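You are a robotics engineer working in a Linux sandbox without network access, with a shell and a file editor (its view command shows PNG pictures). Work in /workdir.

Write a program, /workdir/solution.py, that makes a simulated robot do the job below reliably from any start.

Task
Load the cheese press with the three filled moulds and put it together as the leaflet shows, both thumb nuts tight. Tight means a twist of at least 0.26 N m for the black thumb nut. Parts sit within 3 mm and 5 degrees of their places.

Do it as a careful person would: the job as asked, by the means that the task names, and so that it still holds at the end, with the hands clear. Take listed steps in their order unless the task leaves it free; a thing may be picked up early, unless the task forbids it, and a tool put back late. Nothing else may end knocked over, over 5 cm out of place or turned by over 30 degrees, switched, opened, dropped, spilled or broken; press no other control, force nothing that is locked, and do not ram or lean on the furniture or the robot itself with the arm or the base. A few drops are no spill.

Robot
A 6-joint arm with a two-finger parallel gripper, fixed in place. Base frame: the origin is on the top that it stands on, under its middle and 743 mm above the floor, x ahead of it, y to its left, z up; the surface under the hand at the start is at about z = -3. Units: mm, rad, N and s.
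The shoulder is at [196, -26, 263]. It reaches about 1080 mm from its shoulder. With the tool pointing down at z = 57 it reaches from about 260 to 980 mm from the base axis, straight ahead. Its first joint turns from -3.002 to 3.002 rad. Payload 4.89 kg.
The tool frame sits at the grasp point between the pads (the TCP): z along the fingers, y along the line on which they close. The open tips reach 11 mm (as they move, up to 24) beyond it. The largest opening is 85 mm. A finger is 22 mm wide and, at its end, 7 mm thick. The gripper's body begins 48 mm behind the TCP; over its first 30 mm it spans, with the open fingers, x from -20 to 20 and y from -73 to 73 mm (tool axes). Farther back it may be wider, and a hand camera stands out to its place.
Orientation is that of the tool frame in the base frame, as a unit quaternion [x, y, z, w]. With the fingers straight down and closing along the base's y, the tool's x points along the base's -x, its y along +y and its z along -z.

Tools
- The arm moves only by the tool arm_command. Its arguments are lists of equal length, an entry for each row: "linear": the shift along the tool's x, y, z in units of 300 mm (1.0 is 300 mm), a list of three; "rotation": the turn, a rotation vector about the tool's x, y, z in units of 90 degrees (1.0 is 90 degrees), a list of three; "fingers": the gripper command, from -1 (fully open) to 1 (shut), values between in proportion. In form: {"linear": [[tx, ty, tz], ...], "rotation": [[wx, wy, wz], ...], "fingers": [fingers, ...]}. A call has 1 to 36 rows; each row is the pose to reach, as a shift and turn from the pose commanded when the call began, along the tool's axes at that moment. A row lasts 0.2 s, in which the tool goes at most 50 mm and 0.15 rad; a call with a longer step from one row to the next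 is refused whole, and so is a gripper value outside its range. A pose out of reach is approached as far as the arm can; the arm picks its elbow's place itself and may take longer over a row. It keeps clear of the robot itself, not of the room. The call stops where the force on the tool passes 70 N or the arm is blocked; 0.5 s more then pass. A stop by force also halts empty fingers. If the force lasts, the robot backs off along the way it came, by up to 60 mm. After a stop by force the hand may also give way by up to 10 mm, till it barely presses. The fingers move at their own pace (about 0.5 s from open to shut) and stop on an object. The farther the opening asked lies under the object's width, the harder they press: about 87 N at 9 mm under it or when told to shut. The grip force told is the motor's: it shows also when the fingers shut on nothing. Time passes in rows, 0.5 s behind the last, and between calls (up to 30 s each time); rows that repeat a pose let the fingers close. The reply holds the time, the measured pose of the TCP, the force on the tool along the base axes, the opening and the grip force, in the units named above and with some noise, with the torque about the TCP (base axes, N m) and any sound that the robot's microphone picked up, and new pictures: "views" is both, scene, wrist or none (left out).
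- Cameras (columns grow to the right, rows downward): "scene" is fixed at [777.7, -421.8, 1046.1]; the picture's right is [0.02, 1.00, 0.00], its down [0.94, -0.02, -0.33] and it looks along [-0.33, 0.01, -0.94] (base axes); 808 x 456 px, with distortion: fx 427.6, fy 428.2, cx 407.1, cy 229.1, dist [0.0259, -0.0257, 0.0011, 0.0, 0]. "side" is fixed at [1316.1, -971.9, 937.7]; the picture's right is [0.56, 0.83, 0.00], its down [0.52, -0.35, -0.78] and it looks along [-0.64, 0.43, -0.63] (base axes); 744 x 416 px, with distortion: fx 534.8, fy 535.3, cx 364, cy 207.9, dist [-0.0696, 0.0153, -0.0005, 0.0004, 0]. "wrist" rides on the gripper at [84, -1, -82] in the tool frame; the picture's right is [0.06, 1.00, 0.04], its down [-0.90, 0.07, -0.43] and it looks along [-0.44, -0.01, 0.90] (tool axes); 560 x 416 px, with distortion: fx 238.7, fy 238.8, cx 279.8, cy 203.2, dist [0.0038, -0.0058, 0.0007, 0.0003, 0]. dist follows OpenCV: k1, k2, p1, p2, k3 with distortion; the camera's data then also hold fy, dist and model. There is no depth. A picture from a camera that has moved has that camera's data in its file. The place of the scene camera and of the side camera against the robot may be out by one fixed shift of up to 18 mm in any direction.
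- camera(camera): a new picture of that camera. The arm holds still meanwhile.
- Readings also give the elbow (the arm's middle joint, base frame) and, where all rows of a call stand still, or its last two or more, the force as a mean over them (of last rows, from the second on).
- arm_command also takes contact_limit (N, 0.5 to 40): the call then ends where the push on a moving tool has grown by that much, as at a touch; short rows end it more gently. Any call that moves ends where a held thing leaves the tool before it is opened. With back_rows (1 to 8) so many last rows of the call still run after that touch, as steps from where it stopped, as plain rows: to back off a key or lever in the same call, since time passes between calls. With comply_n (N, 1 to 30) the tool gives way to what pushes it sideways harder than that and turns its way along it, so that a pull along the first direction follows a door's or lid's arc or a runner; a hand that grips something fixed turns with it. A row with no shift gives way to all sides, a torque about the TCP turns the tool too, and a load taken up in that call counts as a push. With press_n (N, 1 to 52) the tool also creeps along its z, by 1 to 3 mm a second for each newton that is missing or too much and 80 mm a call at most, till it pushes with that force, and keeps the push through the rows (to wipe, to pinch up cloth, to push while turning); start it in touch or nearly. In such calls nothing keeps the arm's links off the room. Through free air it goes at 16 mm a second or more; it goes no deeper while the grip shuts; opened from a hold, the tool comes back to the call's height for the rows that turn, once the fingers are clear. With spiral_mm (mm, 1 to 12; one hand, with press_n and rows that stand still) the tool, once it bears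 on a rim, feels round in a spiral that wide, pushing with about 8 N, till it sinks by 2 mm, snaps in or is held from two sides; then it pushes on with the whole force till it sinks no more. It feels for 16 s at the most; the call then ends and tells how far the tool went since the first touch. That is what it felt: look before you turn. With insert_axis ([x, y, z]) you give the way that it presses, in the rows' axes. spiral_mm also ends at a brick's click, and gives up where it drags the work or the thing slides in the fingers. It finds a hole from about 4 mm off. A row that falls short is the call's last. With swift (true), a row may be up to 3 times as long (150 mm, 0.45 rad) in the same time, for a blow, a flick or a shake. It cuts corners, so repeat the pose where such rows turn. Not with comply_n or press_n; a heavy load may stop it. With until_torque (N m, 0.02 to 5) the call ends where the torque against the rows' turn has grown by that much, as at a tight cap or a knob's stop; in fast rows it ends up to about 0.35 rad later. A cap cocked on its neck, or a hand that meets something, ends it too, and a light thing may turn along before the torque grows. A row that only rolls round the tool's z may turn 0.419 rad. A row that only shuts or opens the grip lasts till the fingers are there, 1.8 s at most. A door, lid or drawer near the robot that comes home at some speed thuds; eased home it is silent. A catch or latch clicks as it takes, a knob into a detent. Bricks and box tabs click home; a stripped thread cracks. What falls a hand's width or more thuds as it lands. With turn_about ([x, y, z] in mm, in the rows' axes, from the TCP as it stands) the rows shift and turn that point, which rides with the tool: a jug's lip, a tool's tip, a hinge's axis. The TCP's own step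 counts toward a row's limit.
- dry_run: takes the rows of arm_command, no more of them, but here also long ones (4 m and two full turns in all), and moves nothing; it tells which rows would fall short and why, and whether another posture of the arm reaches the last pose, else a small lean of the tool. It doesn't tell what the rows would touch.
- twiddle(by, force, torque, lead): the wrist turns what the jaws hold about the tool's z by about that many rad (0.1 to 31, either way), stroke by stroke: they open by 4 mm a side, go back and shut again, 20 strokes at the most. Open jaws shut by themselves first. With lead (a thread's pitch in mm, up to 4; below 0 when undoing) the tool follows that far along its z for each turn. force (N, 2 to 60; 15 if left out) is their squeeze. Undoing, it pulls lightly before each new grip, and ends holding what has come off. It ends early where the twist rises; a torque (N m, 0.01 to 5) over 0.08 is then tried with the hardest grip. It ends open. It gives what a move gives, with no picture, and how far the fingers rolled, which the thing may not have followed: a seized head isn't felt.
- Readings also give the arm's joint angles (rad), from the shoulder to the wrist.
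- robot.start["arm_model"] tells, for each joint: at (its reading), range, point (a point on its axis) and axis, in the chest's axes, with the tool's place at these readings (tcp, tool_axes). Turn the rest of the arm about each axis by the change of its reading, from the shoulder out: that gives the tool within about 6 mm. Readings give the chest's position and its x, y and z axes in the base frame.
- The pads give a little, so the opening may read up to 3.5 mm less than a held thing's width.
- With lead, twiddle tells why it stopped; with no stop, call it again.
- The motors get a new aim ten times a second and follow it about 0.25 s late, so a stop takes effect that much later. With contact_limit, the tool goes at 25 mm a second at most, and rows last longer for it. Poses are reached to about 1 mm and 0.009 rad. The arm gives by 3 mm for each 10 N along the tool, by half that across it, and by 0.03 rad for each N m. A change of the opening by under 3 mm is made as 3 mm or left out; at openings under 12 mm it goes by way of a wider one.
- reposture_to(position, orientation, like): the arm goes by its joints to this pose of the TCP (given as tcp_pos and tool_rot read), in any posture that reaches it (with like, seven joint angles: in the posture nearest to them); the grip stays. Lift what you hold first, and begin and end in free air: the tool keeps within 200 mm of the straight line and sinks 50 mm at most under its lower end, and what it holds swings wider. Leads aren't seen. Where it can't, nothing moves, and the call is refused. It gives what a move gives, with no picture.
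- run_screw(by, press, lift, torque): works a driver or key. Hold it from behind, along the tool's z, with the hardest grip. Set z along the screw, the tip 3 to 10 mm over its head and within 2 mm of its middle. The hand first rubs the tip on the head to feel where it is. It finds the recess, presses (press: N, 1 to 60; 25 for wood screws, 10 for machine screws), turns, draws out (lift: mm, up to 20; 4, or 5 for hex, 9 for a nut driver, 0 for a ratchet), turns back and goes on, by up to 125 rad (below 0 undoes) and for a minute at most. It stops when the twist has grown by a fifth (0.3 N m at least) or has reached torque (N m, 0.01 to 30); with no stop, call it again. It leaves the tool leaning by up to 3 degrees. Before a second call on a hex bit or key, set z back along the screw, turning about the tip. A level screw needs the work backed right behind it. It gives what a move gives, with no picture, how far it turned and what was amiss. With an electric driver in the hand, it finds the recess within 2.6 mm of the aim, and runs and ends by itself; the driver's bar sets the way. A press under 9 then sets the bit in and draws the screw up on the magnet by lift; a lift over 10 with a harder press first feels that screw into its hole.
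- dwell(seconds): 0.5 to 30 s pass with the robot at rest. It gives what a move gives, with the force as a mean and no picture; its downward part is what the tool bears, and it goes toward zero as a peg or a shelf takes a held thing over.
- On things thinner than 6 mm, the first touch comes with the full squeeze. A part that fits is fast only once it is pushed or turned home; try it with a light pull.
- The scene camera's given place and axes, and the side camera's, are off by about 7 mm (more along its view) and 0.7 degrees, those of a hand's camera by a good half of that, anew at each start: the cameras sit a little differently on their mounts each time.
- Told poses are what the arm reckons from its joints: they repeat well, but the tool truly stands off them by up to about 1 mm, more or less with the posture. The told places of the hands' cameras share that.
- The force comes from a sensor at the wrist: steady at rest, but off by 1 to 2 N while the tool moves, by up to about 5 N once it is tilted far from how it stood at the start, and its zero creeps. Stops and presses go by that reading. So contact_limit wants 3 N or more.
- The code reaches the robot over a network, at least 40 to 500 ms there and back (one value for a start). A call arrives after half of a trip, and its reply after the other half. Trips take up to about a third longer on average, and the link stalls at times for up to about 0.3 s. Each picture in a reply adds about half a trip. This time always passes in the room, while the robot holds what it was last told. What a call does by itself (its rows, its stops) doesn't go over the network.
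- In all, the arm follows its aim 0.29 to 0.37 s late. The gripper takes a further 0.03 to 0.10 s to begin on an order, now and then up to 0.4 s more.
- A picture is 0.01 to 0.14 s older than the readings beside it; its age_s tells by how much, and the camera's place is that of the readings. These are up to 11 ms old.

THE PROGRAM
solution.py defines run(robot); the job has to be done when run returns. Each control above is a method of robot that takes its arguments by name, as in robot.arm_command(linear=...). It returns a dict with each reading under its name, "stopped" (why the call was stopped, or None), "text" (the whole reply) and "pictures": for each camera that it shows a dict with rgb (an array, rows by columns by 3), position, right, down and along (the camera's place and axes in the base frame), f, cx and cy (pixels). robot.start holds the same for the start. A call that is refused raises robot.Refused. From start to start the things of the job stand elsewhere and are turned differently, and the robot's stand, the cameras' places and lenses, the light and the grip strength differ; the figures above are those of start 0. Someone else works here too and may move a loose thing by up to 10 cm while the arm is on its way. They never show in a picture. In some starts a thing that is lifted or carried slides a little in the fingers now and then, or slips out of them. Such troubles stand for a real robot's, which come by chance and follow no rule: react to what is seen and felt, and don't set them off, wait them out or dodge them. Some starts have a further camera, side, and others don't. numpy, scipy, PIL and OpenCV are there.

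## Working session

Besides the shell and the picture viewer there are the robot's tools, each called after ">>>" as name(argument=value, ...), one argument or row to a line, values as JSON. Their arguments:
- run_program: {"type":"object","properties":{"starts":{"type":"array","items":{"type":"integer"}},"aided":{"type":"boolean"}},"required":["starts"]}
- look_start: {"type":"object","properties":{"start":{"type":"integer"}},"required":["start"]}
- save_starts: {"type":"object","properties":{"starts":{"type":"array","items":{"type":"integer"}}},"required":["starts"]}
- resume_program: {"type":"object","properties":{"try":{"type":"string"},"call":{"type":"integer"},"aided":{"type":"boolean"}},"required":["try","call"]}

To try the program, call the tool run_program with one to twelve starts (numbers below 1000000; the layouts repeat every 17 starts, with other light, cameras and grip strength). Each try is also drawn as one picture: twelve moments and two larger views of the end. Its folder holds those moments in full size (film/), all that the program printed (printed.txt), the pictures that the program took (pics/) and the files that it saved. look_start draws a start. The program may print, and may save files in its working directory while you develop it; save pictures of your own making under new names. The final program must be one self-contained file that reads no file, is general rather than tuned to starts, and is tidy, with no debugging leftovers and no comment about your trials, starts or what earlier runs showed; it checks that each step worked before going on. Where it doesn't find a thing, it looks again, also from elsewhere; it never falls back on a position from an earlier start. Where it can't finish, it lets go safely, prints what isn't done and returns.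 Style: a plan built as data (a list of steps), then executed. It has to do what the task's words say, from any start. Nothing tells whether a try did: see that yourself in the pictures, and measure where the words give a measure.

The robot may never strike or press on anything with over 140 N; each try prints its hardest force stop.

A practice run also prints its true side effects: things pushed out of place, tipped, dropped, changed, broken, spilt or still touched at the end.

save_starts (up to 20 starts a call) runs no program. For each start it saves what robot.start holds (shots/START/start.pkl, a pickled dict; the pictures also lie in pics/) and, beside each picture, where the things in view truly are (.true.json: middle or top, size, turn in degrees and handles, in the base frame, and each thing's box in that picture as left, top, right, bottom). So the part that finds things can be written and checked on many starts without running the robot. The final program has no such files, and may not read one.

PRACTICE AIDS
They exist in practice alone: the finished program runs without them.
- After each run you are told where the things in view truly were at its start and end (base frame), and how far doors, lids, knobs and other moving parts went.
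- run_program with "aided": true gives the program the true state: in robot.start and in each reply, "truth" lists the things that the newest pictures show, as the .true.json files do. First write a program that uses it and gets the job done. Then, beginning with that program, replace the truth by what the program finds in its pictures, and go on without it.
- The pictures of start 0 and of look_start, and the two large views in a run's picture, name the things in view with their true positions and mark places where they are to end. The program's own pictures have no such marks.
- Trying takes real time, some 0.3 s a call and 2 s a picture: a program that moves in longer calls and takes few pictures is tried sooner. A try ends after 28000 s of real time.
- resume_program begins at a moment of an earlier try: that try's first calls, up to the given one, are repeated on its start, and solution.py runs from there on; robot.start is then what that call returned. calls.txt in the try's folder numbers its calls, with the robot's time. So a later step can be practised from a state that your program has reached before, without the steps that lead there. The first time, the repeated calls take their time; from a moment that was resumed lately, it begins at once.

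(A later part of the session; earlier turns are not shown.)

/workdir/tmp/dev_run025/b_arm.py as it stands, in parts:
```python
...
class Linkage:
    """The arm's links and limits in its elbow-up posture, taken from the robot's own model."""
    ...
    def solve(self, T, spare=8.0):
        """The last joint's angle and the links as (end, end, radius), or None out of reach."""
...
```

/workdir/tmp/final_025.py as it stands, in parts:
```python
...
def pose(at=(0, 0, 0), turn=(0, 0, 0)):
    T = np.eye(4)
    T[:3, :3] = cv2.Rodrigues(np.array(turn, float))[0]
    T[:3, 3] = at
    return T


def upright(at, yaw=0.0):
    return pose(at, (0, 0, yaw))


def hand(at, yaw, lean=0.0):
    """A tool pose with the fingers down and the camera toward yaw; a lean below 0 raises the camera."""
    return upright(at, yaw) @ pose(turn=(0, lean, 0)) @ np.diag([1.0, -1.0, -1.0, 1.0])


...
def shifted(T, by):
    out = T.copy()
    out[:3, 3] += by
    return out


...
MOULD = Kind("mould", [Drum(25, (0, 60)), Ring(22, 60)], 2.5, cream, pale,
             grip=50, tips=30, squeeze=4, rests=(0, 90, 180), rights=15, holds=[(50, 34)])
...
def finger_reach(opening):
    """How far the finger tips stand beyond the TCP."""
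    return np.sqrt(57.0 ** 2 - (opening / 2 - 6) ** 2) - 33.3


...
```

```bash
cd /workdir && python3 tmp/story.py runs/027_start75 | tail -4 | cut -c1-900; grep -v '\]    \. ' runs/027_start75/dbg.txt | awk -F'[][ ]' '$2>=287 && $2<=720' | grep -v "press yaw\|  grip\|shows\|  base\|scan +" | cut -c1-170 | head -95
```

```text
 [249] fit steel bar 0.0: low20.2 low17.0 low16.3 low16.7 low16.8
 [287] mount thumb nut -122.0: SLIP s ih- ih- s ih- ih- s ih(8,0.41) ia- s s ih- ih- s ih(3,0.43) ia- s ih- s ih- ih- s ih(9,0.41) ia- s s ih- ih- s ih(7,0.40) ia- s ih- ih- s ih- ih- s ih- ih(9,0.36) SLIP s ih(180,0.78) ia(179,0.78) set91 ia(92,0.68) set0 refind!
 [679] mount thumb nut 122.0: ia(158,0.41) <692 fingers met something beside the thumb nut> <694 fingers met something beside the thumb nut> ia- s ih(93,0.48) ia(91,0.49) set90 ia(94,0.53) set0 
 real 3403 cpu 419
[287 575s] felt top 142.71 off -0.0
[287 575s] === STEP mount thumb nut -122.0 real 658
[291 582s] approach thumb nut [652.6  42.1   2.4] yaw 40.8 tilt 0.0 sc 0.79
[300 595s]   hold True 
[300 595s] held thumb nut [ 0.2  0.  34.4] yaw 104.9 tilt 179.9 sc 0.79 seen d [-0.11 -0.   -0.05] r [-0.  0.  0.] sc 0.43
[301 599s] TROUBLE in travel the arm was stopped on its way (stopped in row 16: the held thing left the tool; the commanded pose is now the measured one)
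[301 599s] TROUBLE in line_up the arm was stopped on its way (stopped in row 16: the held thing left the tool; the commanded pose is now the measured one)
[301 599s] TROUBLE in seat the arm was stopped on its way (stopped in row 16: the held thing left the tool; the commanded pose is now the measured one)
[301 599s] TROUBLE in mount the arm was stopped on its way (stopped in row 16: the held thing left the tool; the commanded pose is now the measured one)
[305 604s] suspects [ 655.04 -276.42  178.21] [([402.0, -309.0, 162.0], 0.41), ([435.0, -348.0, 127.0], 0.33), ([456.0, -354.0, 162.0], 0.3), ([417.0, -246.0, 127.0], 0.2
[313 625s] inspect hunt thumb nut [ 401.6 -309.   150.6] yaw 0.0 tilt 0.0 sc 0.41 -> None 
[321 646s] inspect hunt thumb nut [ 430.8 -339.5  120.2] yaw 24.0 tilt 53.0 sc 0.33 -> None 
[323 659s] suspects [ 655.04 -276.42  178.21] [([441.0, -225.0, 162.0], 0.39), ([675.0, -303.0, 127.0], 0.34), ([472.0, -294.0, 37.0], 0.31), ([664.0, -354.0, 37.0], 0.3)
[331 680s] inspect hunt thumb nut [ 432.5 -229.7  155.2] yaw 120.0 tilt 53.0 sc 0.39 -> None 
[339 702s] inspect hunt thumb nut [ 663.1 -301.   127.2] yaw 80.0 tilt 90.0 sc 0.34 -> None 
[341 714s] suspects [ 539.59 -330.03   -4.42] [([603.0, -312.0, 82.0], 0.41), ([459.0, -291.0, 162.0], 0.34), ([549.0, -297.0, 162.0], 0.33), ([603.0, -312.0, 37.0], 0.31
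[349 738s] inspect hunt thumb nut [ 602.6 -300.4   82.2] yaw 0.0 tilt 90.0 sc 0.41 -> thumb nut [ 605.4 -335.5   49. ] yaw 32.5 tilt 8.3 sc 0.41 
[357 763s] inspect approach thumb nut [ 605.4 -335.5   49. ] yaw 32.5 tilt 8.3 sc 0.41 -> None 
[359 769s] suspects [ 605.43 -335.47   48.96] [([468.0, -363.0, 127.0], 0.32), ([477.0, -372.0, 162.0], 0.3), ([408.0, -279.0, 162.0], 0.29), ([408.0, -264.0, 127.0], 0.2
[361 780s] suspects [ 605.43 -335.47   48.96] [([489.0, -276.0, 162.0], 0.47), ([429.0, -249.0, 162.0], 0.38), ([399.0, -279.0, 127.0], 0.38), ([663.0, -303.0, 162.0], 0.
[369 800s] inspect hunt thumb nut [ 483.1 -283.6  155.2] yaw 144.0 tilt 53.0 sc 0.47 -> None 
[377 822s] inspect hunt thumb nut [ 420.5 -253.7  155.2] yaw 120.0 tilt 53.0 sc 0.38 -> None 
[379 834s] suspects [ 539.59 -330.03   -4.42] [([603.0, -312.0, 82.0], 0.42), ([459.0, -291.0, 162.0], 0.36), ([552.0, -306.0, 82.0], 0.36), ([549.0, -297.0, 162.0], 0.35
[387 858s] inspect hunt thumb nut [ 602.6 -300.4   82.2] yaw 0.0 tilt 90.0 sc 0.42 -> thumb nut [ 608.  -332.6   46.5] yaw -41.6 tilt 2.6 sc 0.43 
[395 882s] inspect approach thumb nut [ 608.  -332.6   46.5] yaw -41.6 tilt 2.6 sc 0.43 -> None 
[397 888s] suspects [ 608.01 -332.55   46.51] [([411.0, -282.0, 162.0], 0.33), ([471.0, -363.0, 127.0], 0.32), ([477.0, -369.0, 162.0], 0.3), ([438.0, -342.0, 82.0], 0.3)
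[405 909s] inspect hunt thumb nut [ 400.5 -276.2  162.2] yaw 60.0 tilt 90.0 sc 0.33 -> None 
[407 920s] suspects [ 608.01 -332.55   46.51] [([489.0, -273.0, 162.0], 0.47), ([534.0, -276.0, 162.0], 0.37), ([501.0, -285.0, 82.0], 0.36), ([471.0, -279.0, 127.0], 0.3
[415 941s] inspect hunt thumb nut [ 483.1 -280.6  155.2] yaw 144.0 tilt 53.0 sc 0.47 -> None 
[423 962s] inspect hunt thumb nut [ 526.7 -269.8  155.2] yaw 48.0 tilt 53.0 sc 0.37 -> None 
[425 973s] suspects [ 539.59 -330.03   -4.42] [([603.0, -312.0, 82.0], 0.39), ([459.0, -291.0, 162.0], 0.37), ([555.0, -306.0, 82.0], 0.36), ([549.0, -300.0, 162.0], 0.34
[433 997s] inspect hunt thumb nut [ 602.6 -300.4   82.2] yaw 0.0 tilt 90.0 sc 0.39 -> thumb nut [ 604.3 -335.6   49.2] yaw 72.8 tilt 9.2 sc 0.41 
[441 1019s] inspect approach thumb nut [ 604.3 -335.6   49.2] yaw 72.8 tilt 9.2 sc 0.41 -> None 
[443 1026s] suspects [ 604.33 -335.55   49.16] [([408.0, -279.0, 162.0], 0.29), ([483.0, -375.0, 162.0], 0.27), ([438.0, -342.0, 82.0], 0.27), ([367.0, -303.0, 37.0], 0.2
[445 1037s] suspects [ 604.33 -335.55   49.16] [([489.0, -276.0, 162.0], 0.45), ([432.0, -246.0, 162.0], 0.39), ([471.0, -279.0, 127.0], 0.34), ([486.0, -291.0, 82.0], 0.
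[453 1058s] inspect hunt thumb nut [ 483.1 -283.6  155.2] yaw 144.0 tilt 53.0 sc 0.45 -> None 
[461 1079s] inspect hunt thumb nut [ 423.5 -250.7  155.2] yaw 120.0 tilt 53.0 sc 0.39 -> None 
[463 1091s] suspects [ 539.59 -330.03   -4.42] [([603.0, -312.0, 82.0], 0.42), ([459.0, -291.0, 162.0], 0.37), ([555.0, -306.0, 82.0], 0.36), ([549.0, -300.0, 162.0], 0.3
[471 1115s] inspect hunt thumb nut [ 602.6 -300.4   82.2] yaw 0.0 tilt 90.0 sc 0.42 -> thumb nut [ 605.4 -335.1   48.4] yaw -15.6 tilt 6.8 sc 0.40 
[479 1138s] inspect approach thumb nut [ 605.4 -335.1   48.4] yaw -15.6 tilt 6.8 sc 0.40 -> None 
[481 1144s] suspects [ 605.42 -335.07   48.39] [([489.0, -369.0, 162.0], 0.36), ([471.0, -363.0, 127.0], 0.35), ([582.0, -378.0, 162.0], 0.29), ([417.0, -285.0, 162.0], 0
[489 1165s] inspect hunt thumb nut [ 488.6 -359.7  155.2] yaw 0.0 tilt 53.0 sc 0.36 -> None 
[497 1186s] inspect hunt thumb nut [ 470.6 -374.7  127.2] yaw 180.0 tilt 90.0 sc 0.35 -> None 
[499 1199s] suspects [ 605.42 -335.07   48.39] [([486.0, -273.0, 162.0], 0.47), ([435.0, -252.0, 162.0], 0.38), ([399.0, -279.0, 127.0], 0.35), ([663.0, -303.0, 162.0], 0
[507 1220s] inspect hunt thumb nut [ 477.5 -277.7  155.2] yaw 120.0 tilt 53.0 sc 0.47 -> None 
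[515 1241s] inspect hunt thumb nut [ 443.5 -249.2  155.2] yaw -72.0 tilt 53.0 sc 0.38 -> None 
[517 1253s] suspects [ 539.59 -330.03   -4.42] [([456.0, -291.0, 162.0], 0.42), ([315.0, -288.0, 37.0], 0.39), ([603.0, -312.0, 82.0], 0.37), ([324.0, -399.0, 37.0], 0.34
[525 1274s] inspect hunt thumb nut [ 455.6 -291.   150.6] yaw 0.0 tilt 0.0 sc 0.42 -> None 
[533 1298s] inspect hunt thumb nut [ 314.6 -276.4   37.2] yaw 0.0 tilt 90.0 sc 0.39 -> thumb nut [ 306.2 -267.1   -3.4] yaw -110.5 tilt 9.1 sc 0.36 
[537 1310s] approach thumb nut [604.6  36.2   2.5] yaw 1.2 tilt 0.0 sc 0.79
[546 1323s]   hold True 
[546 1323s] held thumb nut [-0.2 -0.  35.9] yaw -44.8 tilt 179.9 sc 0.79 seen d [-0.24 -0.   -0.13] r [ 0.   -0.01 -0.  ] sc 0.50
[547 1326s] TROUBLE in travel the arm was stopped on its way (stopped in row 6: the held thing left the tool; the commanded pose is now the measured one)
[547 1326s] TROUBLE in line_up the arm was stopped on its way (stopped in row 6: the held thing left the tool; the commanded pose is now the measured one)
[547 1326s] TROUBLE in seat the arm was stopped on its way (stopped in row 6: the held thing left the tool; the commanded pose is now the measured one)
[547 1326s] TROUBLE in mount the arm was stopped on its way (stopped in row 6: the held thing left the tool; the commanded pose is now the measured one)
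[551 1331s] suspects [614.21 -34.63 154.15] [([563.0, 199.0, 11.0], 0.82), ([563.0, 175.0, 37.0], 0.79), ([464.0, -185.0, 37.0], 0.26), ([437.0, -185.0, 11.0], 0.23), ([7
[559 1350s] inspect hunt thumb nut [563.2 208.7   4.2] yaw 0.0 tilt 53.0 sc 0.82 -> thumb nut [561.5 205.7  20.5] yaw 52.6 tilt 179.7 sc 0.78 
[567 1375s] inspect approach thumb nut [561.5 205.7  20.5] yaw 52.6 tilt 179.7 sc 0.78 -> thumb nut [561.4 205.6  20.8] yaw 140.9 tilt 178.7 sc 0.78 
[567 1375s] approach thumb nut [561.4 205.6  20.8] yaw 140.9 tilt 178.7 sc 0.78
[577 1400s]   hold True 
[577 1400s] held thumb nut [-1.3  0.  17.9] yaw 160.0 tilt 34.2 sc 0.78 seen d [ 0.02 -0.    0.01] r [ 0.   -0.01 -0.  ] sc 0.24
[577 1400s]   rest [548.16  84.54  33.45] lean -54
[579 1408s]   hold True 
[583 1419s] set_down thumb nut [557.9  74.8  20.9] yaw -141.1 tilt 91.8 sc 0.78
[591 1436s] inspect approach thumb nut [557.9  74.8  20.9] yaw -141.1 tilt 91.8 sc 0.78 -> thumb nut [557.6  72.2  21.2] yaw 45.7 tilt 92.4 sc 0.68 
[591 1436s] approach thumb nut [557.6  72.2  21.2] yaw 45.7 tilt 92.4 sc 0.68
[601 1461s]   hold True 
[601 1461s] held thumb nut [10.9  0.  28.9] yaw 96.6 tilt 142.4 sc 0.68 seen d [ 0.17 -0.    0.09] r [-0. -0.  0.] sc 0.39
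[601 1461s]   rest [ 462.7  -485.93   25.81] lean 35
[603 1473s]   hold True 
[607 1484s] set_down thumb nut [ 456.4 -489.4   -3.7] yaw -68.5 tilt 0.0 sc 0.68
[611 1492s] approach thumb nut [ 451.8 -486.7   -3.9] yaw 16.2 tilt 0.0 sc 0.53
[620 1504s]   hold True 
[620 1504s] held thumb nut [-0.   0.  35.4] yaw -0.1 tilt 179.8 sc 0.53 seen d [0.05 0.   0.05] r [-0.  0. -0.] sc 0.06
[622 1513s]   hold True 
[624 1518s] lowered 2.2 thumb nut [-0.45 -0.37  2.18] F [ 1.9  1.6 -2.2]
[628 1531s] thread True [ 0.3  4.1 -4.3]
[643 1566s] screw True {-122.0: 3.0}
[648 1578s] felt top 171.21 off 0.6
[658 1599s] refind check_base False d [-1.56 -1.08 -0.  ] r [ 0.    0.   -0.43] sc 0.49
[674 1643s] screw True {-122.0: 0.6}
[679 1655s] felt top 168.21 off 0.0
[679 1655s] run_down None {-122.0: 0.6}
[679 1655s] === STEP mount thumb nut 122.0 real 1876
[687 1675s] inspect approach thumb nut [ 306.2 -267.1   -3.4] yaw -110.5 tilt 9.1 sc 0.36 -> thumb nut [ 302.2 -261.    30.7] yaw -59.4 tilt 158.3 sc 0.41 
[687 1675s] approach thumb nut [ 302.2 -261.    30.7] yaw -59.4 tilt 158.3 sc 0.41
[692 1700s] TROUBLE in reach_for the fingers met something beside the thumb nut
[694 1704s] TROUBLE in take the fingers met something beside the thumb nut
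[694 1704s] TROUBLE in mount the fingers met something beside the thumb nut
[704 1728s] inspect approach thumb nut [ 302.2 -261.    30.7] yaw -59.4 tilt 158.3 sc 0.41 -> None 
[706 1734s] suspects [ 302.23 -261.02   30.69] [([347.0, -180.0, 11.0], 0.67), ([338.0, -192.0, 37.0], 0.66), ([149.0, -102.0, 11.0], 0.41), ([152.0, -117.0, 37.0], 0.41)
[714 1754s] inspect hunt thumb nut [ 354.2 -173.8    4.2] yaw -48.0 tilt 53.0 sc 0.67 -> thumb nut [ 349.7 -168.5   13.5] yaw -22.1 tilt 93.3 sc 0.48 
```

View /workdir/runs/027_start75/film.png

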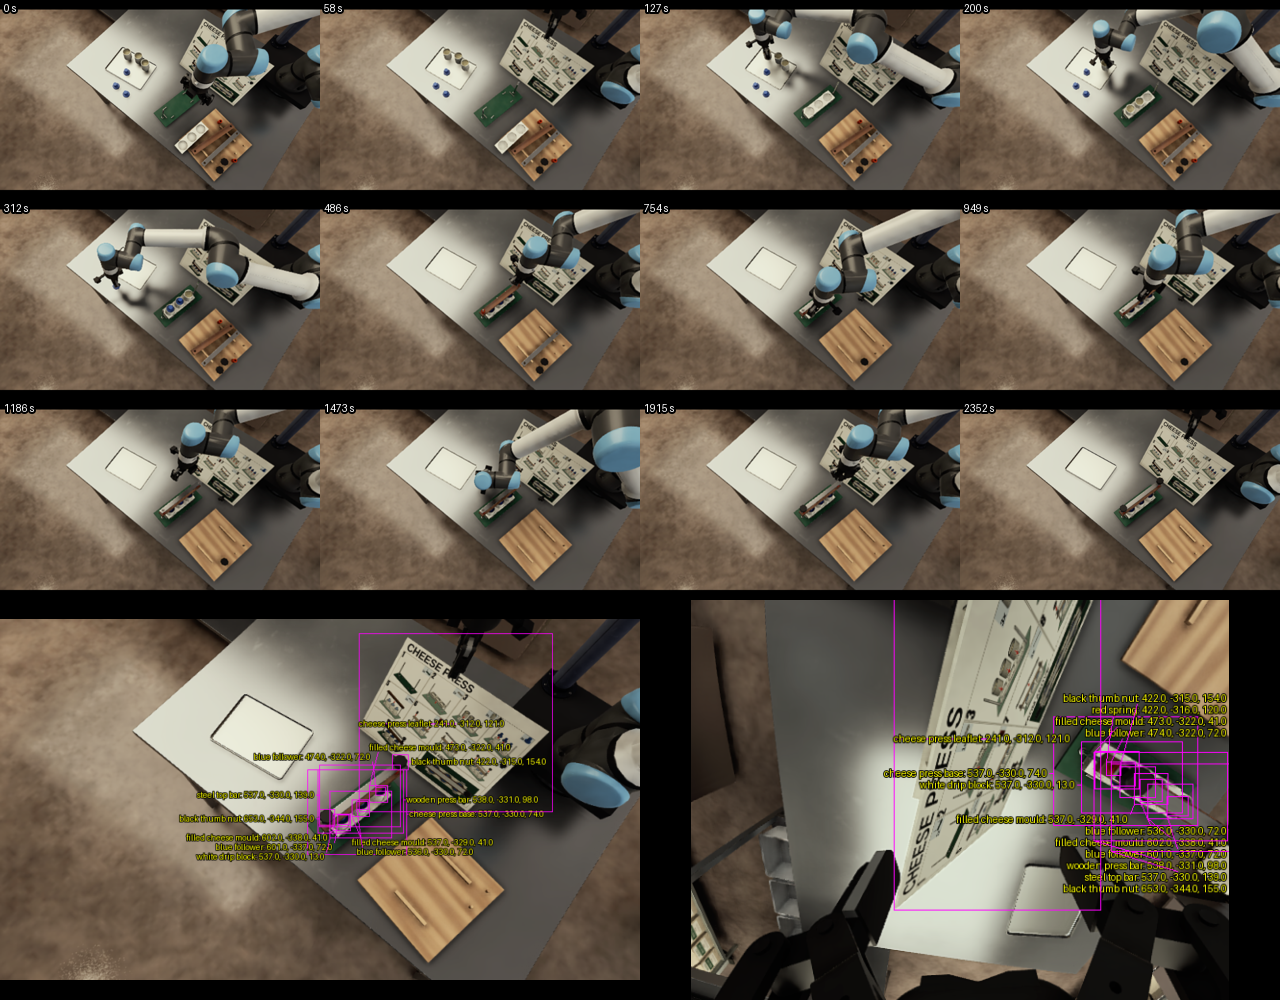

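View /workdir/runs/027_start74/film.png

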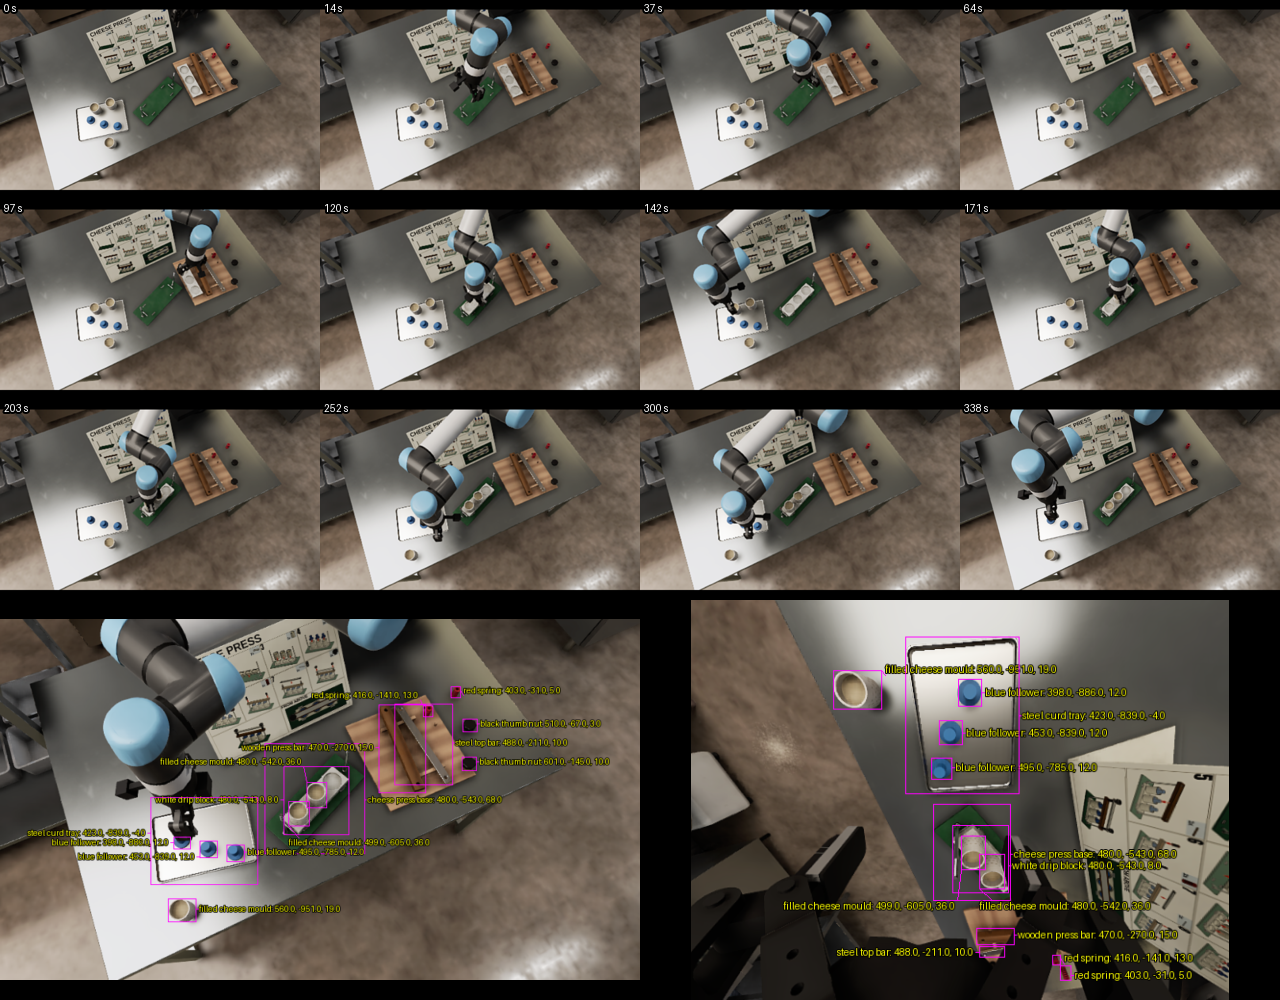

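```bash
cd /workdir && ls shots | head -30 | tr '\n' ' '; python3 - <<'E'
import pickle,numpy as np,glob,importlib.util,sys
sys.path.insert(0,'tmp')
import final_025 as S
import os
f=[p for p in ('shots/74/start.pkl','shots/6/start.pkl','shots/23/start.pkl') if os.path.exists(p)][0]; print(f)
st=pickle.load(open(f,'rb')); L=S.Linkage(st); print(L.origin,L.upper,L.fore,L.tool,L.wrist,L.wrist_side)
at=np.array([559.7,-949.6,-10.1]); sc=.93
print(S.MOULD.tips,S.MOULD.height,S.MOULD.grip)
for lean in range(-20,-71,-5):
    best=(-99,0,0)
    for yaw in np.radians(np.arange(0,360,15)):
        sl=np.radians(lean); pad=14
        T=S.upright(at)@S.hand((S.MOULD.tips*sc+pad*np.cos(sl))*S.UP,yaw,sl)@S.pose((0,0,pad-S.finger_reach(S.MOULD.grip*sc)))
        sp=max([s for s in range(-60,60) if L.solve(T,s)],default=-99)
        if sp>best[0]: 
            r=L.solve(T,sp); best=(sp,round(np.degrees(yaw)),round(r[0],2),round(min(min(a[2],b[2])-q for a,b,q in r[1][2:])-at[2]))
    print(lean,best)
print(L.roll_limit)
E
sed -n 48,69p dev/b_arm.py; sed -n 100,162p dev/f_cell.py
```

```text
0 1 10 11 12 13 14 15 16 17 18 19 2 20 21 22 23 24 25 26 27 28 3 30 31 32 33 34 35 36 shots/6/start.pkl
[ 59.8   0.  262.9] 425.00563590433586 391.9527513723667 242.04558000000003 100.07956202704877 134.04647737923193
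30 60.0 50
-20 (-99, 0, 0)
        return state is not None and abs(state[0]) < self.roll_limit

    def line(self, A, B, step):
        """Poses from A to B, turning the way that the last joint allows; None if there is no such way."""
        swing = np.cross(A[:3, 2], B[:3, 2])
        swing = unit(swing) * np.arctan2(norm(swing), A[:3, 2] @ B[:3, 2])
        roll = turn_of(inverse(pose(turn=swing) @ A) @ B)[2]
        first, last = self.solve(A, 0), self.solve(B, 2)
        if last is None or abs(last[0]) > self.roll_limit + 0.05:
            return None
        if first is not None:
            roll += 2 * np.pi * np.round((last[0] - first[0] - roll) / (2 * np.pi))
        way = B[:3, 3] - A[:3, 3]
        count = int(np.ceil(max(norm(way) / step, (norm(swing) + abs(roll)) / 0.14, 1)))
        poses = []
        for share in np.arange(1, count + 1) / count:
            T = pose(turn=share * swing) @ A @ pose(turn=(0, 0, share * roll))
            T[:3, 3] = A[:3, 3] + share * way
            poses.append(T)
        return poses


            unseen = [thing for thing in old
                      if thing not in odd and all(norm(thing.at - new.at) > 25 for new in found)
                      and (norm(thing.at - middle) > radius - 20 or not self.in_view(thing, view))]
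            self.renew(kind, [thing for thing in old if thing in odd] + found + unseen)

    def in_view(self, thing, view):
        points = thing.point(thing.kind.skin[::5])
        return view.shows(points, 12).mean() > 0.9 and unit(view.T[:3, 3] - thing.at)[2] > 0.8

    def inspect(self, guess):
        """Measures a part that may lie in any way, from all sides. None if it is not there."""
        views = self.view_round(guess.middle + 60 * guess.kind.long * UP)
        if len(views) < 2:
            return None
        others = [thing for thing in self.fixtures() + self.loose if thing is not guess]
        skin = guess.point(guess.kind.skin[::5])
        hidden = [np.any([other.hides(view.T[:3, 3], skin) for other in others], 0).mean() for view in views]
        if len(views) > 3 and max(hidden) > 0.45:
            del views[np.argmax(hidden)]
        thing = (measure_long if guess.kind.long else measure_round)(guess, views, others, self.base.at[2])
        return thing if thing.score > (0.66 if guess.kind is MOULD else 0.45 if guess.kind.long else 0.36) else None

    def suspects(self, kind, spot, turn):
        """What looks like a part of the kind, seen from over a spot."""
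        yaw = np.arctan2(*(self.linkage.origin - spot)[1::-1]) + turn
        stand = self.reachable(self.raised(hand(spot * (1, 1, 0) + 50 * heading(yaw), yaw), HIGH))
        blind, found = self.fixtures()[1:] + self.loose, []
        finder = search_long if kind.long else search_fallen
        for view in self.view_from([stand]):
            for level in (4, 30, 75, 120, 155):
                around, radius = (spot, 240) if level < 50 else (self.base.at, 150)
                around = np.r_[around[:2], self.base.at[2] + level]
                if norm((around - spot)[:2]) < 300:
                    found += finder(view, kind, self.base.scale, around, radius, 3, blind)
        return found

    def hunt(self, kind):
        """Looks all over the table for a part that may lie in any way, beginning where it was lost."""
        start, self.stray = self.base.at if self.stray is None else self.stray, None
        spots = [spot for spot in grid(self.base.at, 600, 300).reshape(-1, 3)
                 if norm(spot - self.base.at) < 700 and 350 < norm((spot - self.linkage.origin)[:2]) < 1150]
        spots.sort(key=lambda spot: norm(spot - start))
        stands = [(start, 1.5), (start, -1.5)] + [(spot, 0) for spot in spots]
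        guesses, ruled_out = [], []

        def is_new(thing):
            return self.is_loose(thing) and all(norm(thing.middle - other.middle) > 18 for other in self.all_of(kind))

        for stand in stands:
            guesses += self.suspects(kind, *stand)
            least, tries = (0.15, 6) if stand is stands[-1] else (0.33, 2)
            for _ in range(tries):
                guess = best_of(guess for guess in guesses if guess.score > least and is_new(guess)
                                and all(norm(guess.middle - spot) > 20 for spot in ruled_out))
                if guess:
                    ruled_out.append(guess.middle)
                    thing = self.inspect(guess)
                    if thing and is_new(thing):
                        self.renew(kind, [thing] + self.all_of(kind))
                        return

    # Room
/workdir/tmp/final_025.py:129: RuntimeWarning: invalid value encountered in arccos
  lift = np.arctan2(y, x) + np.arccos((self.upper ** 2 + span ** 2 - self.fore ** 2) / (2 * self.upper * span))
Traceback (most recent call last):
  File "<stdin>", line 16, in <module>
ValueError: cannot convert float NaN to integer
```

```bash
cd /workdir && python3 - <<'E' 2>/dev/null
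import pickle,numpy as np,sys
sys.path.insert(0,'tmp')
import final_025 as S
st=pickle.load(open('shots/6/start.pkl','rb')); L=S.Linkage(st)
at=np.array([559.7,-949.6,-10.1]); sc=.94
for pad in (14,6):
  for lean in range(-30,-71,-5):
    best=(-99,0,0)
    for yaw in np.radians(np.arange(0,360,15)):
        sl=np.radians(lean)
        T=S.upright(at)@S.hand((S.MOULD.tips*sc+14*np.cos(sl))*S.UP,yaw,sl)@S.pose((0,0,pad-S.finger_reach(S.MOULD.grip*sc)))
        sp=lambda T:max([s for s in range(-60,90) if L.solve(T,s)],default=-99)
        if sp(T)>best[0]: 
            r=L.solve(T,sp(T)); best=(sp(T),round(np.degrees(yaw)),round(r[0],2),round(r[1][4][0][2]-50-at[2]),'close',sp(T@S.pose((0,0,-65))),'up16',sp(S.shifted(T,16*S.UP)))
    print(pad,lean,best)
print(L.roll_limit)
E
```

```text
14 -30 (-38, 300, np.float64(2.98), 147, 'close', -3, 'up16', -37)
14 -35 (-26, 300, np.float64(2.99), 126, 'close', 15, 'up16', -25)
14 -40 (-17, 300, np.float64(2.99), 103, 'close', 31, 'up16', -15)
14 -45 (-9, 300, np.float64(3.0), 80, 'close', 43, 'up16', -7)
14 -50 (-5, 300, np.float64(3.01), 56, 'close', 52, 'up16', -2)
14 -55 (-3, 300, np.float64(3.02), 31, 'close', 57, 'up16', 0)
14 -60 (-4, 300, np.float64(3.04), 6, 'close', 59, 'up16', -1)
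14 -65 (-9, 300, np.float64(3.05), -19, 'close', 56, 'up16', -4)
14 -70 (-15, 300, np.float64(3.07), -44, 'close', 50, 'up16', -11)
6 -30 (-34, 300, np.float64(2.98), 154, 'close', 1, 'up16', -33)
6 -35 (-21, 300, np.float64(2.98), 132, 'close', 20, 'up16', -20)
6 -40 (-11, 300, np.float64(2.99), 109, 'close', 36, 'up16', -9)
6 -45 (-3, 300, np.float64(3.0), 86, 'close', 49, 'up16', -1)
6 -50 (2, 300, np.float64(3.01), 61, 'close', 59, 'up16', 5)
6 -55 (4, 300, np.float64(3.02), 36, 'close', 64, 'up16', 7)
6 -60 (3, 300, np.float64(3.04), 10, 'close', 66, 'up16', 7)
6 -65 (-1, 300, np.float64(3.05), -16, 'close', 64, 'up16', 4)
6 -70 (-7, 300, np.float64(3.07), -42, 'close', 59, 'up16', -3)
2.97433
```

```bash
cd /workdir && sed -n 1,58p dev/f_cell.py; sed -n 168,214p dev/e_find.py; grep -n "class \|def " dev/c_shapes.py; sed -n '/^class Thing/,$p' dev/c_shapes.py
```

```text
# ------------------------------------------------------------------------------- the work place

LIES_AT = {BLOCK: 7, MOULD: 3, FOLLOWER: 3, WOOD: 18, SPRING: 4, STEEL: 18, NUT: 4}
WIDE = 85.0
HIGH = 330.0


class Cell:
    """What is known of the table, and ways across it that touch nothing."""

    def __init__(self, robot, wanted):
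        self.robot = robot
        self.arm = Arm(robot)
        self.linkage = self.arm.linkage
        self.wanted = wanted
        self.mounts = []
        self.mount_error = np.eye(4)
        self.scene_error, self.cast = np.zeros(3), np.zeros(2)
        self.base = self.leaflet = self.held = self.plate = self.stray = None
        self.loose, self.free_spots, self.fitted = [], [], {}

    # Pictures

    def look(self):
        view = View(self.robot.camera(camera="wrist")["pictures"]["wrist"], self.arm.opening)
        self.mounts.append(inverse(self.arm.T) @ view.told)
        mount = np.mean(self.mounts, 0)
        view.tool = view.told @ inverse(pose(mount[:3, 3], turn_of(mount)))
        view.T = view.told @ self.mount_error
        view.cast = self.cast
        return view

    def overview(self):
        view = View(self.robot.camera(camera="scene")["pictures"]["scene"])
        view.T = shifted(view.told, self.scene_error)
        view.cast = view.colour_cast(self.base.at if self.base else view.middle())
        return view

    def missing(self, kind):
        return self.wanted.count(kind) - sum(thing.kind is kind for thing in self.fitted.values())

    def fixtures(self):
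        return [thing for thing in (self.base, self.leaflet, *self.fitted.values()) if thing]

    def is_loose(self, thing):
        taken = any(other.kind is thing.kind and norm((other.at - thing.at)[:2]) < 12 for other in self.fitted.values())
        return not taken and 230 < norm((thing.at - self.linkage.origin)[:2]) < 1130

    def is_odd(self, thing):
        """Whether a part lies otherwise than upright on the table, the tray or the board."""
        return tilt_of(thing.T) > 0.07 or abs(thing.at[2] - self.base.at[2] - LIES_AT[thing.kind]) > 10

    def all_of(self, kind):
        return [thing for thing in self.loose if thing.kind is kind]

    def renew(self, kind, things):
        self.loose = [thing for thing in self.loose if thing.kind is not kind] + things[:self.missing(kind)]
    if thing.kind is NUT:
        rim, hole = (np.median(shade(radius * heading(np.arange(24) * np.pi / 12))) for radius in (6, 2.5))
        return ramp(-unit(eye)[2], 0.35, 0.6) * np.clip(4 * (rim - hole) - 1, -1, 1)
    return 0.0


def is_sunk(thing, base):
    """Whether a part in that pose would reach deep into the plate of the base."""
    plate = slab(BASE.length - 6, BASE.width - 6, (-PLATE, PLATE / 2))
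    return plate.distance(base.local(thing.point(thing.kind.skin))).min() < 0


def measure_round(guess, views, others, floor):
    """The pose of a round part that lies in any way near the guess."""
    kind = guess.kind
    likenesses = [Likeness(view, kind, guess.middle) for view in views]

    def slide(thing, shifts):
        scores = np.mean([likeness(thing, thing.middle + shifts) for likeness in likenesses], 0)
        scores *= ramp(thing.lowest() + shifts[:, 2] - floor, -10, -4)
        return Thing(kind, shifted(thing.T, shifts[scores.argmax()]), thing.scale, scores.max())

    wide = np.array(list(itertools.product(range(-27, 28, 3), range(-27, 28, 3), range(-20, 25, 4))))
    fine = np.array(list(itertools.product(np.arange(-3, 4) * 1.5, repeat=3)))
    tilts = range(0, max(kind.rests) + 1, 30)
    found = [slide(thing, wide) for thing in attitudes(kind, guess.scale, guess.middle, tilts)]
    fits = []
    for thing in sorted(found, key=lambda thing: -thing.score)[:8]:
        for step in (0.2, 0.2, 0.1):
            thing = best_of(slide(thing.turned((x, y, 0)), fine)
                            for x, y in itertools.product((-step, 0, step), repeat=2))
        fits.append(best_of(refine(thing.turned((0, 0, spin)), views, 3, 3, 0.2, 0.2, (reach, 4, 3, 3, 2, 2), others)
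                            for spin in np.unique(kind.period * np.arange(3) / 3) for reach in (3, 7)))
    if kind in (MOULD, NUT):
        widest, best = max(kind.solids, key=lambda solid: solid.radius), best_of(fits)
        reverse = best.moved(best.T @ pose(sum(widest.z) * best.scale * UP, (np.pi, 0, 0)))
        fits += [refine(reverse.turned((x, y, 0)), views, 3, 3, 0.2, 0.2, (3, 2, 2), others)
                 for x, y in itertools.product((-0.2, 0, 0.2), repeat=2)]
    for fit in fits:
        fit.score = (fit.score + slide(fit, fine).score) / 2
        fit.score += 0.15 * np.mean([right_way_round(fit, view) for view in views])
        fit.score -= 0.15 * any(is_sunk(fit, other) for other in others if other.kind is BASE)
    return best_of(fits)


def measure_long(guess, views, others, floor):
    """The pose of a long part that may lie aslant near the guess."""
4:class Box:
5:    def __init__(self, x, y, z):
8:    def edges(self, spacing):
19:    def outline(self, eye, spacing):
22:    def hides(self, eye, points):
28:    def distance(self, points):
32:    def skin(self, spacing):
38:class Ring:
41:    def __init__(self, radius, z, x=0.0):
44:    def edges(self, spacing):
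50:    def outline(self, eye, spacing):
53:    def hides(self, eye, points):
56:    def skin(self, spacing):
60:class Drum(Ring):
63:    def widest(self, angle):
66:    def outline(self, eye, spacing):
74:    def hides(self, eye, points, inset=0.05):
83:    def skin(self, spacing):
89:class Star(Drum):
92:    def __init__(self, radius, flats, z):
96:    def edges(self, spacing):
102:    def widest(self, angle):
105:    def hides(self, eye, points):
109:class Shape:
112:    def __init__(self, name, solids, spacing):
119:    def hides(self, eye, points):
122:    def edges(self, eye):
130:    def contour(self, eye):
138:def slab(length, width, z, x=0.0, y=0.0):
142:def ramp(x, zero, one):
146:class Kind(Shape):
157:    def __init__(self, name, solids, spacing, colour, side_colour=None, period=0.0, grip=0.0, tips=0.0, squeeze=0.0,
167:def green(red, blue, light):
171:def white(red, blue, light):
175:def pale(red, blue, light):
179:def cream(red, blue, light):
183:def bluish(red, blue, light):
187:def brown(red, blue, light):
191:def reddish(red, blue, light):
195:def grey(red, blue, light):
199:def black(red, blue, light):
230:class Thing:
233:    def __init__(self, kind, T, scale, score=0.0):
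239:    def moved(self, T):
242:    def turned(self, turn):
247:    def slid(self):
251:    def settled(self):
263:    def lowest(self):
266:    def point(self, local):
269:    def local(self, points):
272:    def hides(self, eye, points):
class Thing:
    """A shape with its pose and scale."""

    def __init__(self, kind, T, scale, score=0.0):
        self.kind, self.T, self.scale, self.score = kind, T, scale, score
        self.at = T[:3, 3]
        self.matrix = T @ np.diag([scale, scale, scale, 1.0])
        self.middle = self.point(kind.height / 2 * UP)

    def moved(self, T):
        return Thing(self.kind, T, self.scale, self.score)

    def turned(self, turn):
        """Turned about its middle; the turn is given in its own axes."""
        middle = self.kind.height / 2 * self.scale * UP
        return self.moved(self.T @ pose(middle, turn) @ pose(-middle))

    def slid(self):
        """Guesses to start a fit from: only the ends of a long part tell its place along its length."""
        return [self.moved(self.T @ pose((slide, 0, 0))) for slide in ((0, -6, 6, -12, 12) if self.kind.long else (0,))]

    def settled(self):
        """Without a tilt that is within the error of measuring it."""
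        yaw, pitch, roll = Rotation.from_matrix(self.T[:3, :3]).as_euler("ZYX")
        if self.kind.long:
            spare = wrap(roll, np.pi / 2)
            pitch, roll = pitch * (abs(pitch) > 0.025), roll - spare * (abs(spare) < (10 / self.kind.width) ** 2)
        elif tilt_of(self.T) < 0.06:
            pitch = roll = 0.0
        top = self.kind.face * self.scale * UP
        turn = Rotation.from_euler("ZYX", (yaw, pitch, roll)).as_rotvec()
        return self.moved(pose(apply(self.T, top), turn) @ pose(-top))

    def lowest(self):
        return self.point(self.kind.skin)[:, 2].min()

    def point(self, local):
        return apply(self.matrix, local)

    def local(self, points):
        return apply(np.linalg.inv(self.matrix), points)

    def hides(self, eye, points):
        return self.kind.hides(self.local(eye), self.local(points))
```

```bash
cd /workdir && sed -n '/^class Kind/,/^class Thing/p' dev/c_shapes.py | cut -c1-125; cat dev/exp_head.py dev/exp2.py | head -60; sed -n 462,489p dev/g_job.py
```

```text
class Kind(Shape):
    """A kind of part.

    colour, side_colour: how well tones (red, blue, light) suit its top and its other faces; period: the
    turn after which it looks the same (0: round); grip: its width between the pads; tips: the height on
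    it that the finger tips go down to; squeeze: how far under its width the fingers are sent; halo: the
    radius at which its colour has to be gone. For a part that has fallen, rests: the tilts (degrees) at
    which it can lie; rights: the tilt from which it still drops upright; holds: widths and heights to
    take it by.
    """

    def __init__(self, name, solids, spacing, colour, side_colour=None, period=0.0, grip=0.0, tips=0.0, squeeze=0.0,
                 halo=0.0, rests=(0,), rights=0, holds=()):
        super().__init__(name, solids, spacing)
        self.colour, self.side_colour, self.period = colour, side_colour or colour, period
        self.grip, self.tips, self.squeeze, self.halo = grip, tips, squeeze, halo
        self.rests, self.rights, self.holds = rests, rights, holds
        self.long = period == np.pi
        self.face = solids[0].high[2] if self.long else self.height


def green(red, blue, light):
    return ramp(np.maximum(red, blue), -0.02, -0.1) * ramp(light, 20, 35)


def white(red, blue, light):
    return ramp(np.hypot(red, blue), 0.22, 0.12) * ramp(light, 70, 120)


def pale(red, blue, light):
    return ramp(np.hypot(red, blue), 0.45, 0.3) * ramp(light, 45, 75)


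def cream(red, blue, light):
    return ramp(blue, -0.04, -0.12) * ramp(abs(red - 0.06), 0.2, 0.11)


def bluish(red, blue, light):
    return ramp(blue - red, 0.15, 0.32) * ramp(blue, 0.03, 0.1)


def brown(red, blue, light):
    return ramp(red, 0.1, 0.28) * ramp(blue, -0.03, -0.12)


def reddish(red, blue, light):
    return np.maximum(ramp((red + 0.8 * blue) * np.sqrt(light), 2.6, 4.4) * ramp(red, 0.2, 0.35), ramp(red, 0.45, 0.65))


def grey(red, blue, light):
    return ramp(np.hypot(red, blue), 0.3, 0.16) * ramp(light, 20, 40)


def black(red, blue, light):
    return ramp(np.hypot(red, blue), 0.4, 0.22) * 1.2 * np.log(270 / (light + 10))


PLATE, POST_X, POST_TOP, PITCH = 10.0, 122.0, 164.0, 68.0
SIGNS = (-1, 1)
POSTS = [(POST_X * a, 0, 0) for a in SIGNS]
BASE = Kind("press base",
            [slab(290, 110, (0, PLATE))]
            + [slab(22, 5, (PLATE, 15.3), 75.6 * a, 33.7 * b) for a in SIGNS for b in SIGNS]
            + [slab(5, 39.5, (PLATE, 15.3), 105.8 * a) for a in SIGNS]
            + [Drum(3.75, (16, POST_TOP), POST_X * a) for a in SIGNS], 3.5, green, period=np.pi)
BLOCK = Kind("drip block", [slab(204.3, 60.3, (0, 18))] + [Ring(25.55, 18, PITCH * k) for k in (-1, 0, 1)], 3.0, white,
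             period=np.pi, grip=60, tips=4, squeeze=7)
MOULD = Kind("mould", [Drum(25, (0, 60)), Ring(22, 60)], 2.5, cream, pale,
             grip=50, tips=30, squeeze=4, rests=(0, 90, 180), rights=15, holds=[(50, 34)])
FOLLOWER = Kind("follower", [Drum(21, (0, 10)), Drum(10.9, (10, 38))], 2.0, bluish,
                grip=22, tips=24, squeeze=6, rests=(0, 110, 180), rights=25, holds=[(22, 27), (42, 5)])
WOOD = Kind("wooden bar", [slab(274, 29.8, (0, 16))] + [Ring(4.75, 16, POST_X * a) for a in SIGNS], 3.0, brown,
            period=np.pi, grip=30, tips=2, squeeze=10)
SPRING = Kind("spring", [Drum(9.4, (0, 32)), Ring(4.6, 32)], 1.6, reddish,
              grip=19, tips=15, squeeze=5, halo=22, rests=(0, 90), rights=10, holds=[(19, 18)])
STEEL = Kind("steel bar", [slab(274, 22.1, (0, 6))] + [Ring(4.9, 6, POST_X * a) for a in SIGNS], 3.0, grey,
             period=np.pi, grip=22, tips=-3, squeeze=10)
NUT = Kind("thumb nut", [Drum(8, (0, 13.5)), Ring(4.2, 0), Star(18.8, 17.25, (13.5, 24.5))], 1.6, black,
           period=np.pi / 4, grip=35, tips=13, squeeze=5, halo=27,
           rests=(0, 53, 90, 180), rights=10, holds=[(35, 19), (16, 3)])
LEAFLET = Shape("leaflet", [Box((-200, 200), (2, 289), (-0.2, 0.1)), Box((11, 182), (15, 79), (0.1, 0.3))], 6.0)
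LEAFLET_SLOPE = np.radians(61.5)


class Thing:
import time
np.set_printoptions(suppress=True, linewidth=200, precision=2)
F=open('dbg.txt','w')
def P(*a): print(*a,file=F,flush=True)
class Spy:
    def __init__(s,r): s.r=r; s.start=r.start
    def __getattr__(s,n):
        def call(**k):
            t=time.time(); r=getattr(s.r,n)(**k)
            if n!='camera':
                known=('time','tcp_pos','tool_rot','wrist_force','moment','opening','gripper_force','joint','elbow','chest','stopped')
                extra=[l[:90] for l in r['text'].split('\n') if not l.startswith(known)]
                P(f"{r['time']:.0f} ({time.time()-t:.0f})",n if n!='arm_command' else len(k['linear']),{a:b for a,b in k.items() if a not in('linear','rotation','fingers')} or '',r['tcp_pos'],'roll',r['joint angles'][6],'F',r['wrist_force'],'M',r['moment'],'o',r['opening'],r['gripper_force'],('STOP '+str(r['stopped'])[:110]) if r['stopped'] else '',extra or '')
            return r
        return call
def truth(robot,names=('nut','bar','base','spring')):
    r=robot.camera(camera='scene')
    P('   ',[(t['name'].split()[-1],t['centre'],t['yaw'],t['tilt']) for t in r['truth'] if any(n in t['name'] for n in names)])

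def _run(robot):
    job=Job(robot); arm=job.arm
    rng=np.random.default_rng(int(abs(robot.start['pictures']['scene']['position'][0])*10))
    job.find_press(); job.find_parts()
    word={NUT:'nut',SPRING:'spring',FOLLOWER:'follower',MOULD:'mould',STEEL:'steel top',WOOD:'wooden',BLOCK:'block'}
    dropped=[]
    loose=job.is_loose
    job.is_loose=lambda t: loose(t) and not any(k is t.kind and norm((c-t.at)[:2])<35 for k,c in dropped)
    for kind in (BLOCK,MOULD,NUT,FOLLOWER,SPRING,MOULD,NUT,FOLLOWER,SPRING,MOULD,FOLLOWER,WOOD,STEEL):
        step=next(s for s in PLAN if s.kind is kind); _p('=== STEP drop',kind.name)
        try:
            job.take(step)
            job.overview(); before=[t['centre'] for t in robot.truth if word[kind] in t['name']]+[t.point((0,0,kind.height/2)) for t in job.loose if t.kind is kind]+[c for k,c in dropped if k is kind]
            robot.drop=rng.uniform(20,190)
            try: job.line_up(step)
            except Trouble: pass
            robot.drop=None
            job.let_go(); job.look(); seen=list(robot.truth)
            job.stand_back(); job.overview(); seen=list(robot.truth)+seen
            if 'side' in robot.start['pictures']: job.overview('side'); seen+=robot.truth
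            new=[t for t in seen if word[kind] in t['name'] and all(norm(np.subtract(t['centre'],c))>20 for c in before)]
            if not new: _p('LOST'); continue
            _p('DROPPED',len(_LOG),new[0]); c=np.array(new[0]['centre']); dropped.append((kind,c))
            if c[2]>-50: job.view_round(c+np.r_[rng.normal(0,5,2),0]+(60*UP if kind.long else 0))
        except Trouble: job.held=None; job.let_go()
            raise Trouble(f"the {step.kind.name} is not in its place")

    def bring(self, step):
        """Brings a part to its place, and tells where it was let go. One that has fallen over is set right first."""
        for _ in range(6):
            thing = self.approach(step)
            if self.sits(thing, step) and step.kind is not BLOCK:
                self.loose.remove(thing)
                return thing
            if step.kind.long and abs(thing.T[2, 2]) < 0.4:
                self.topple(thing)
                continue
            self.take(thing, step)
            if has_fallen(thing):
                self.set_down()
                continue
            self.seat(step)
            thing, self.held = self.held.moved(self.arm.T @ self.held.T), None
            if step.kind is not NUT:
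                self.let_go()
                self.check_seat(step)
            return thing
        raise Trouble(f"the {step.kind.name} does not stay upright")

    def fit(self, step):
        self.bring(step)
        self.fitted[step.kind, step.x] = self.in_place(step)
```

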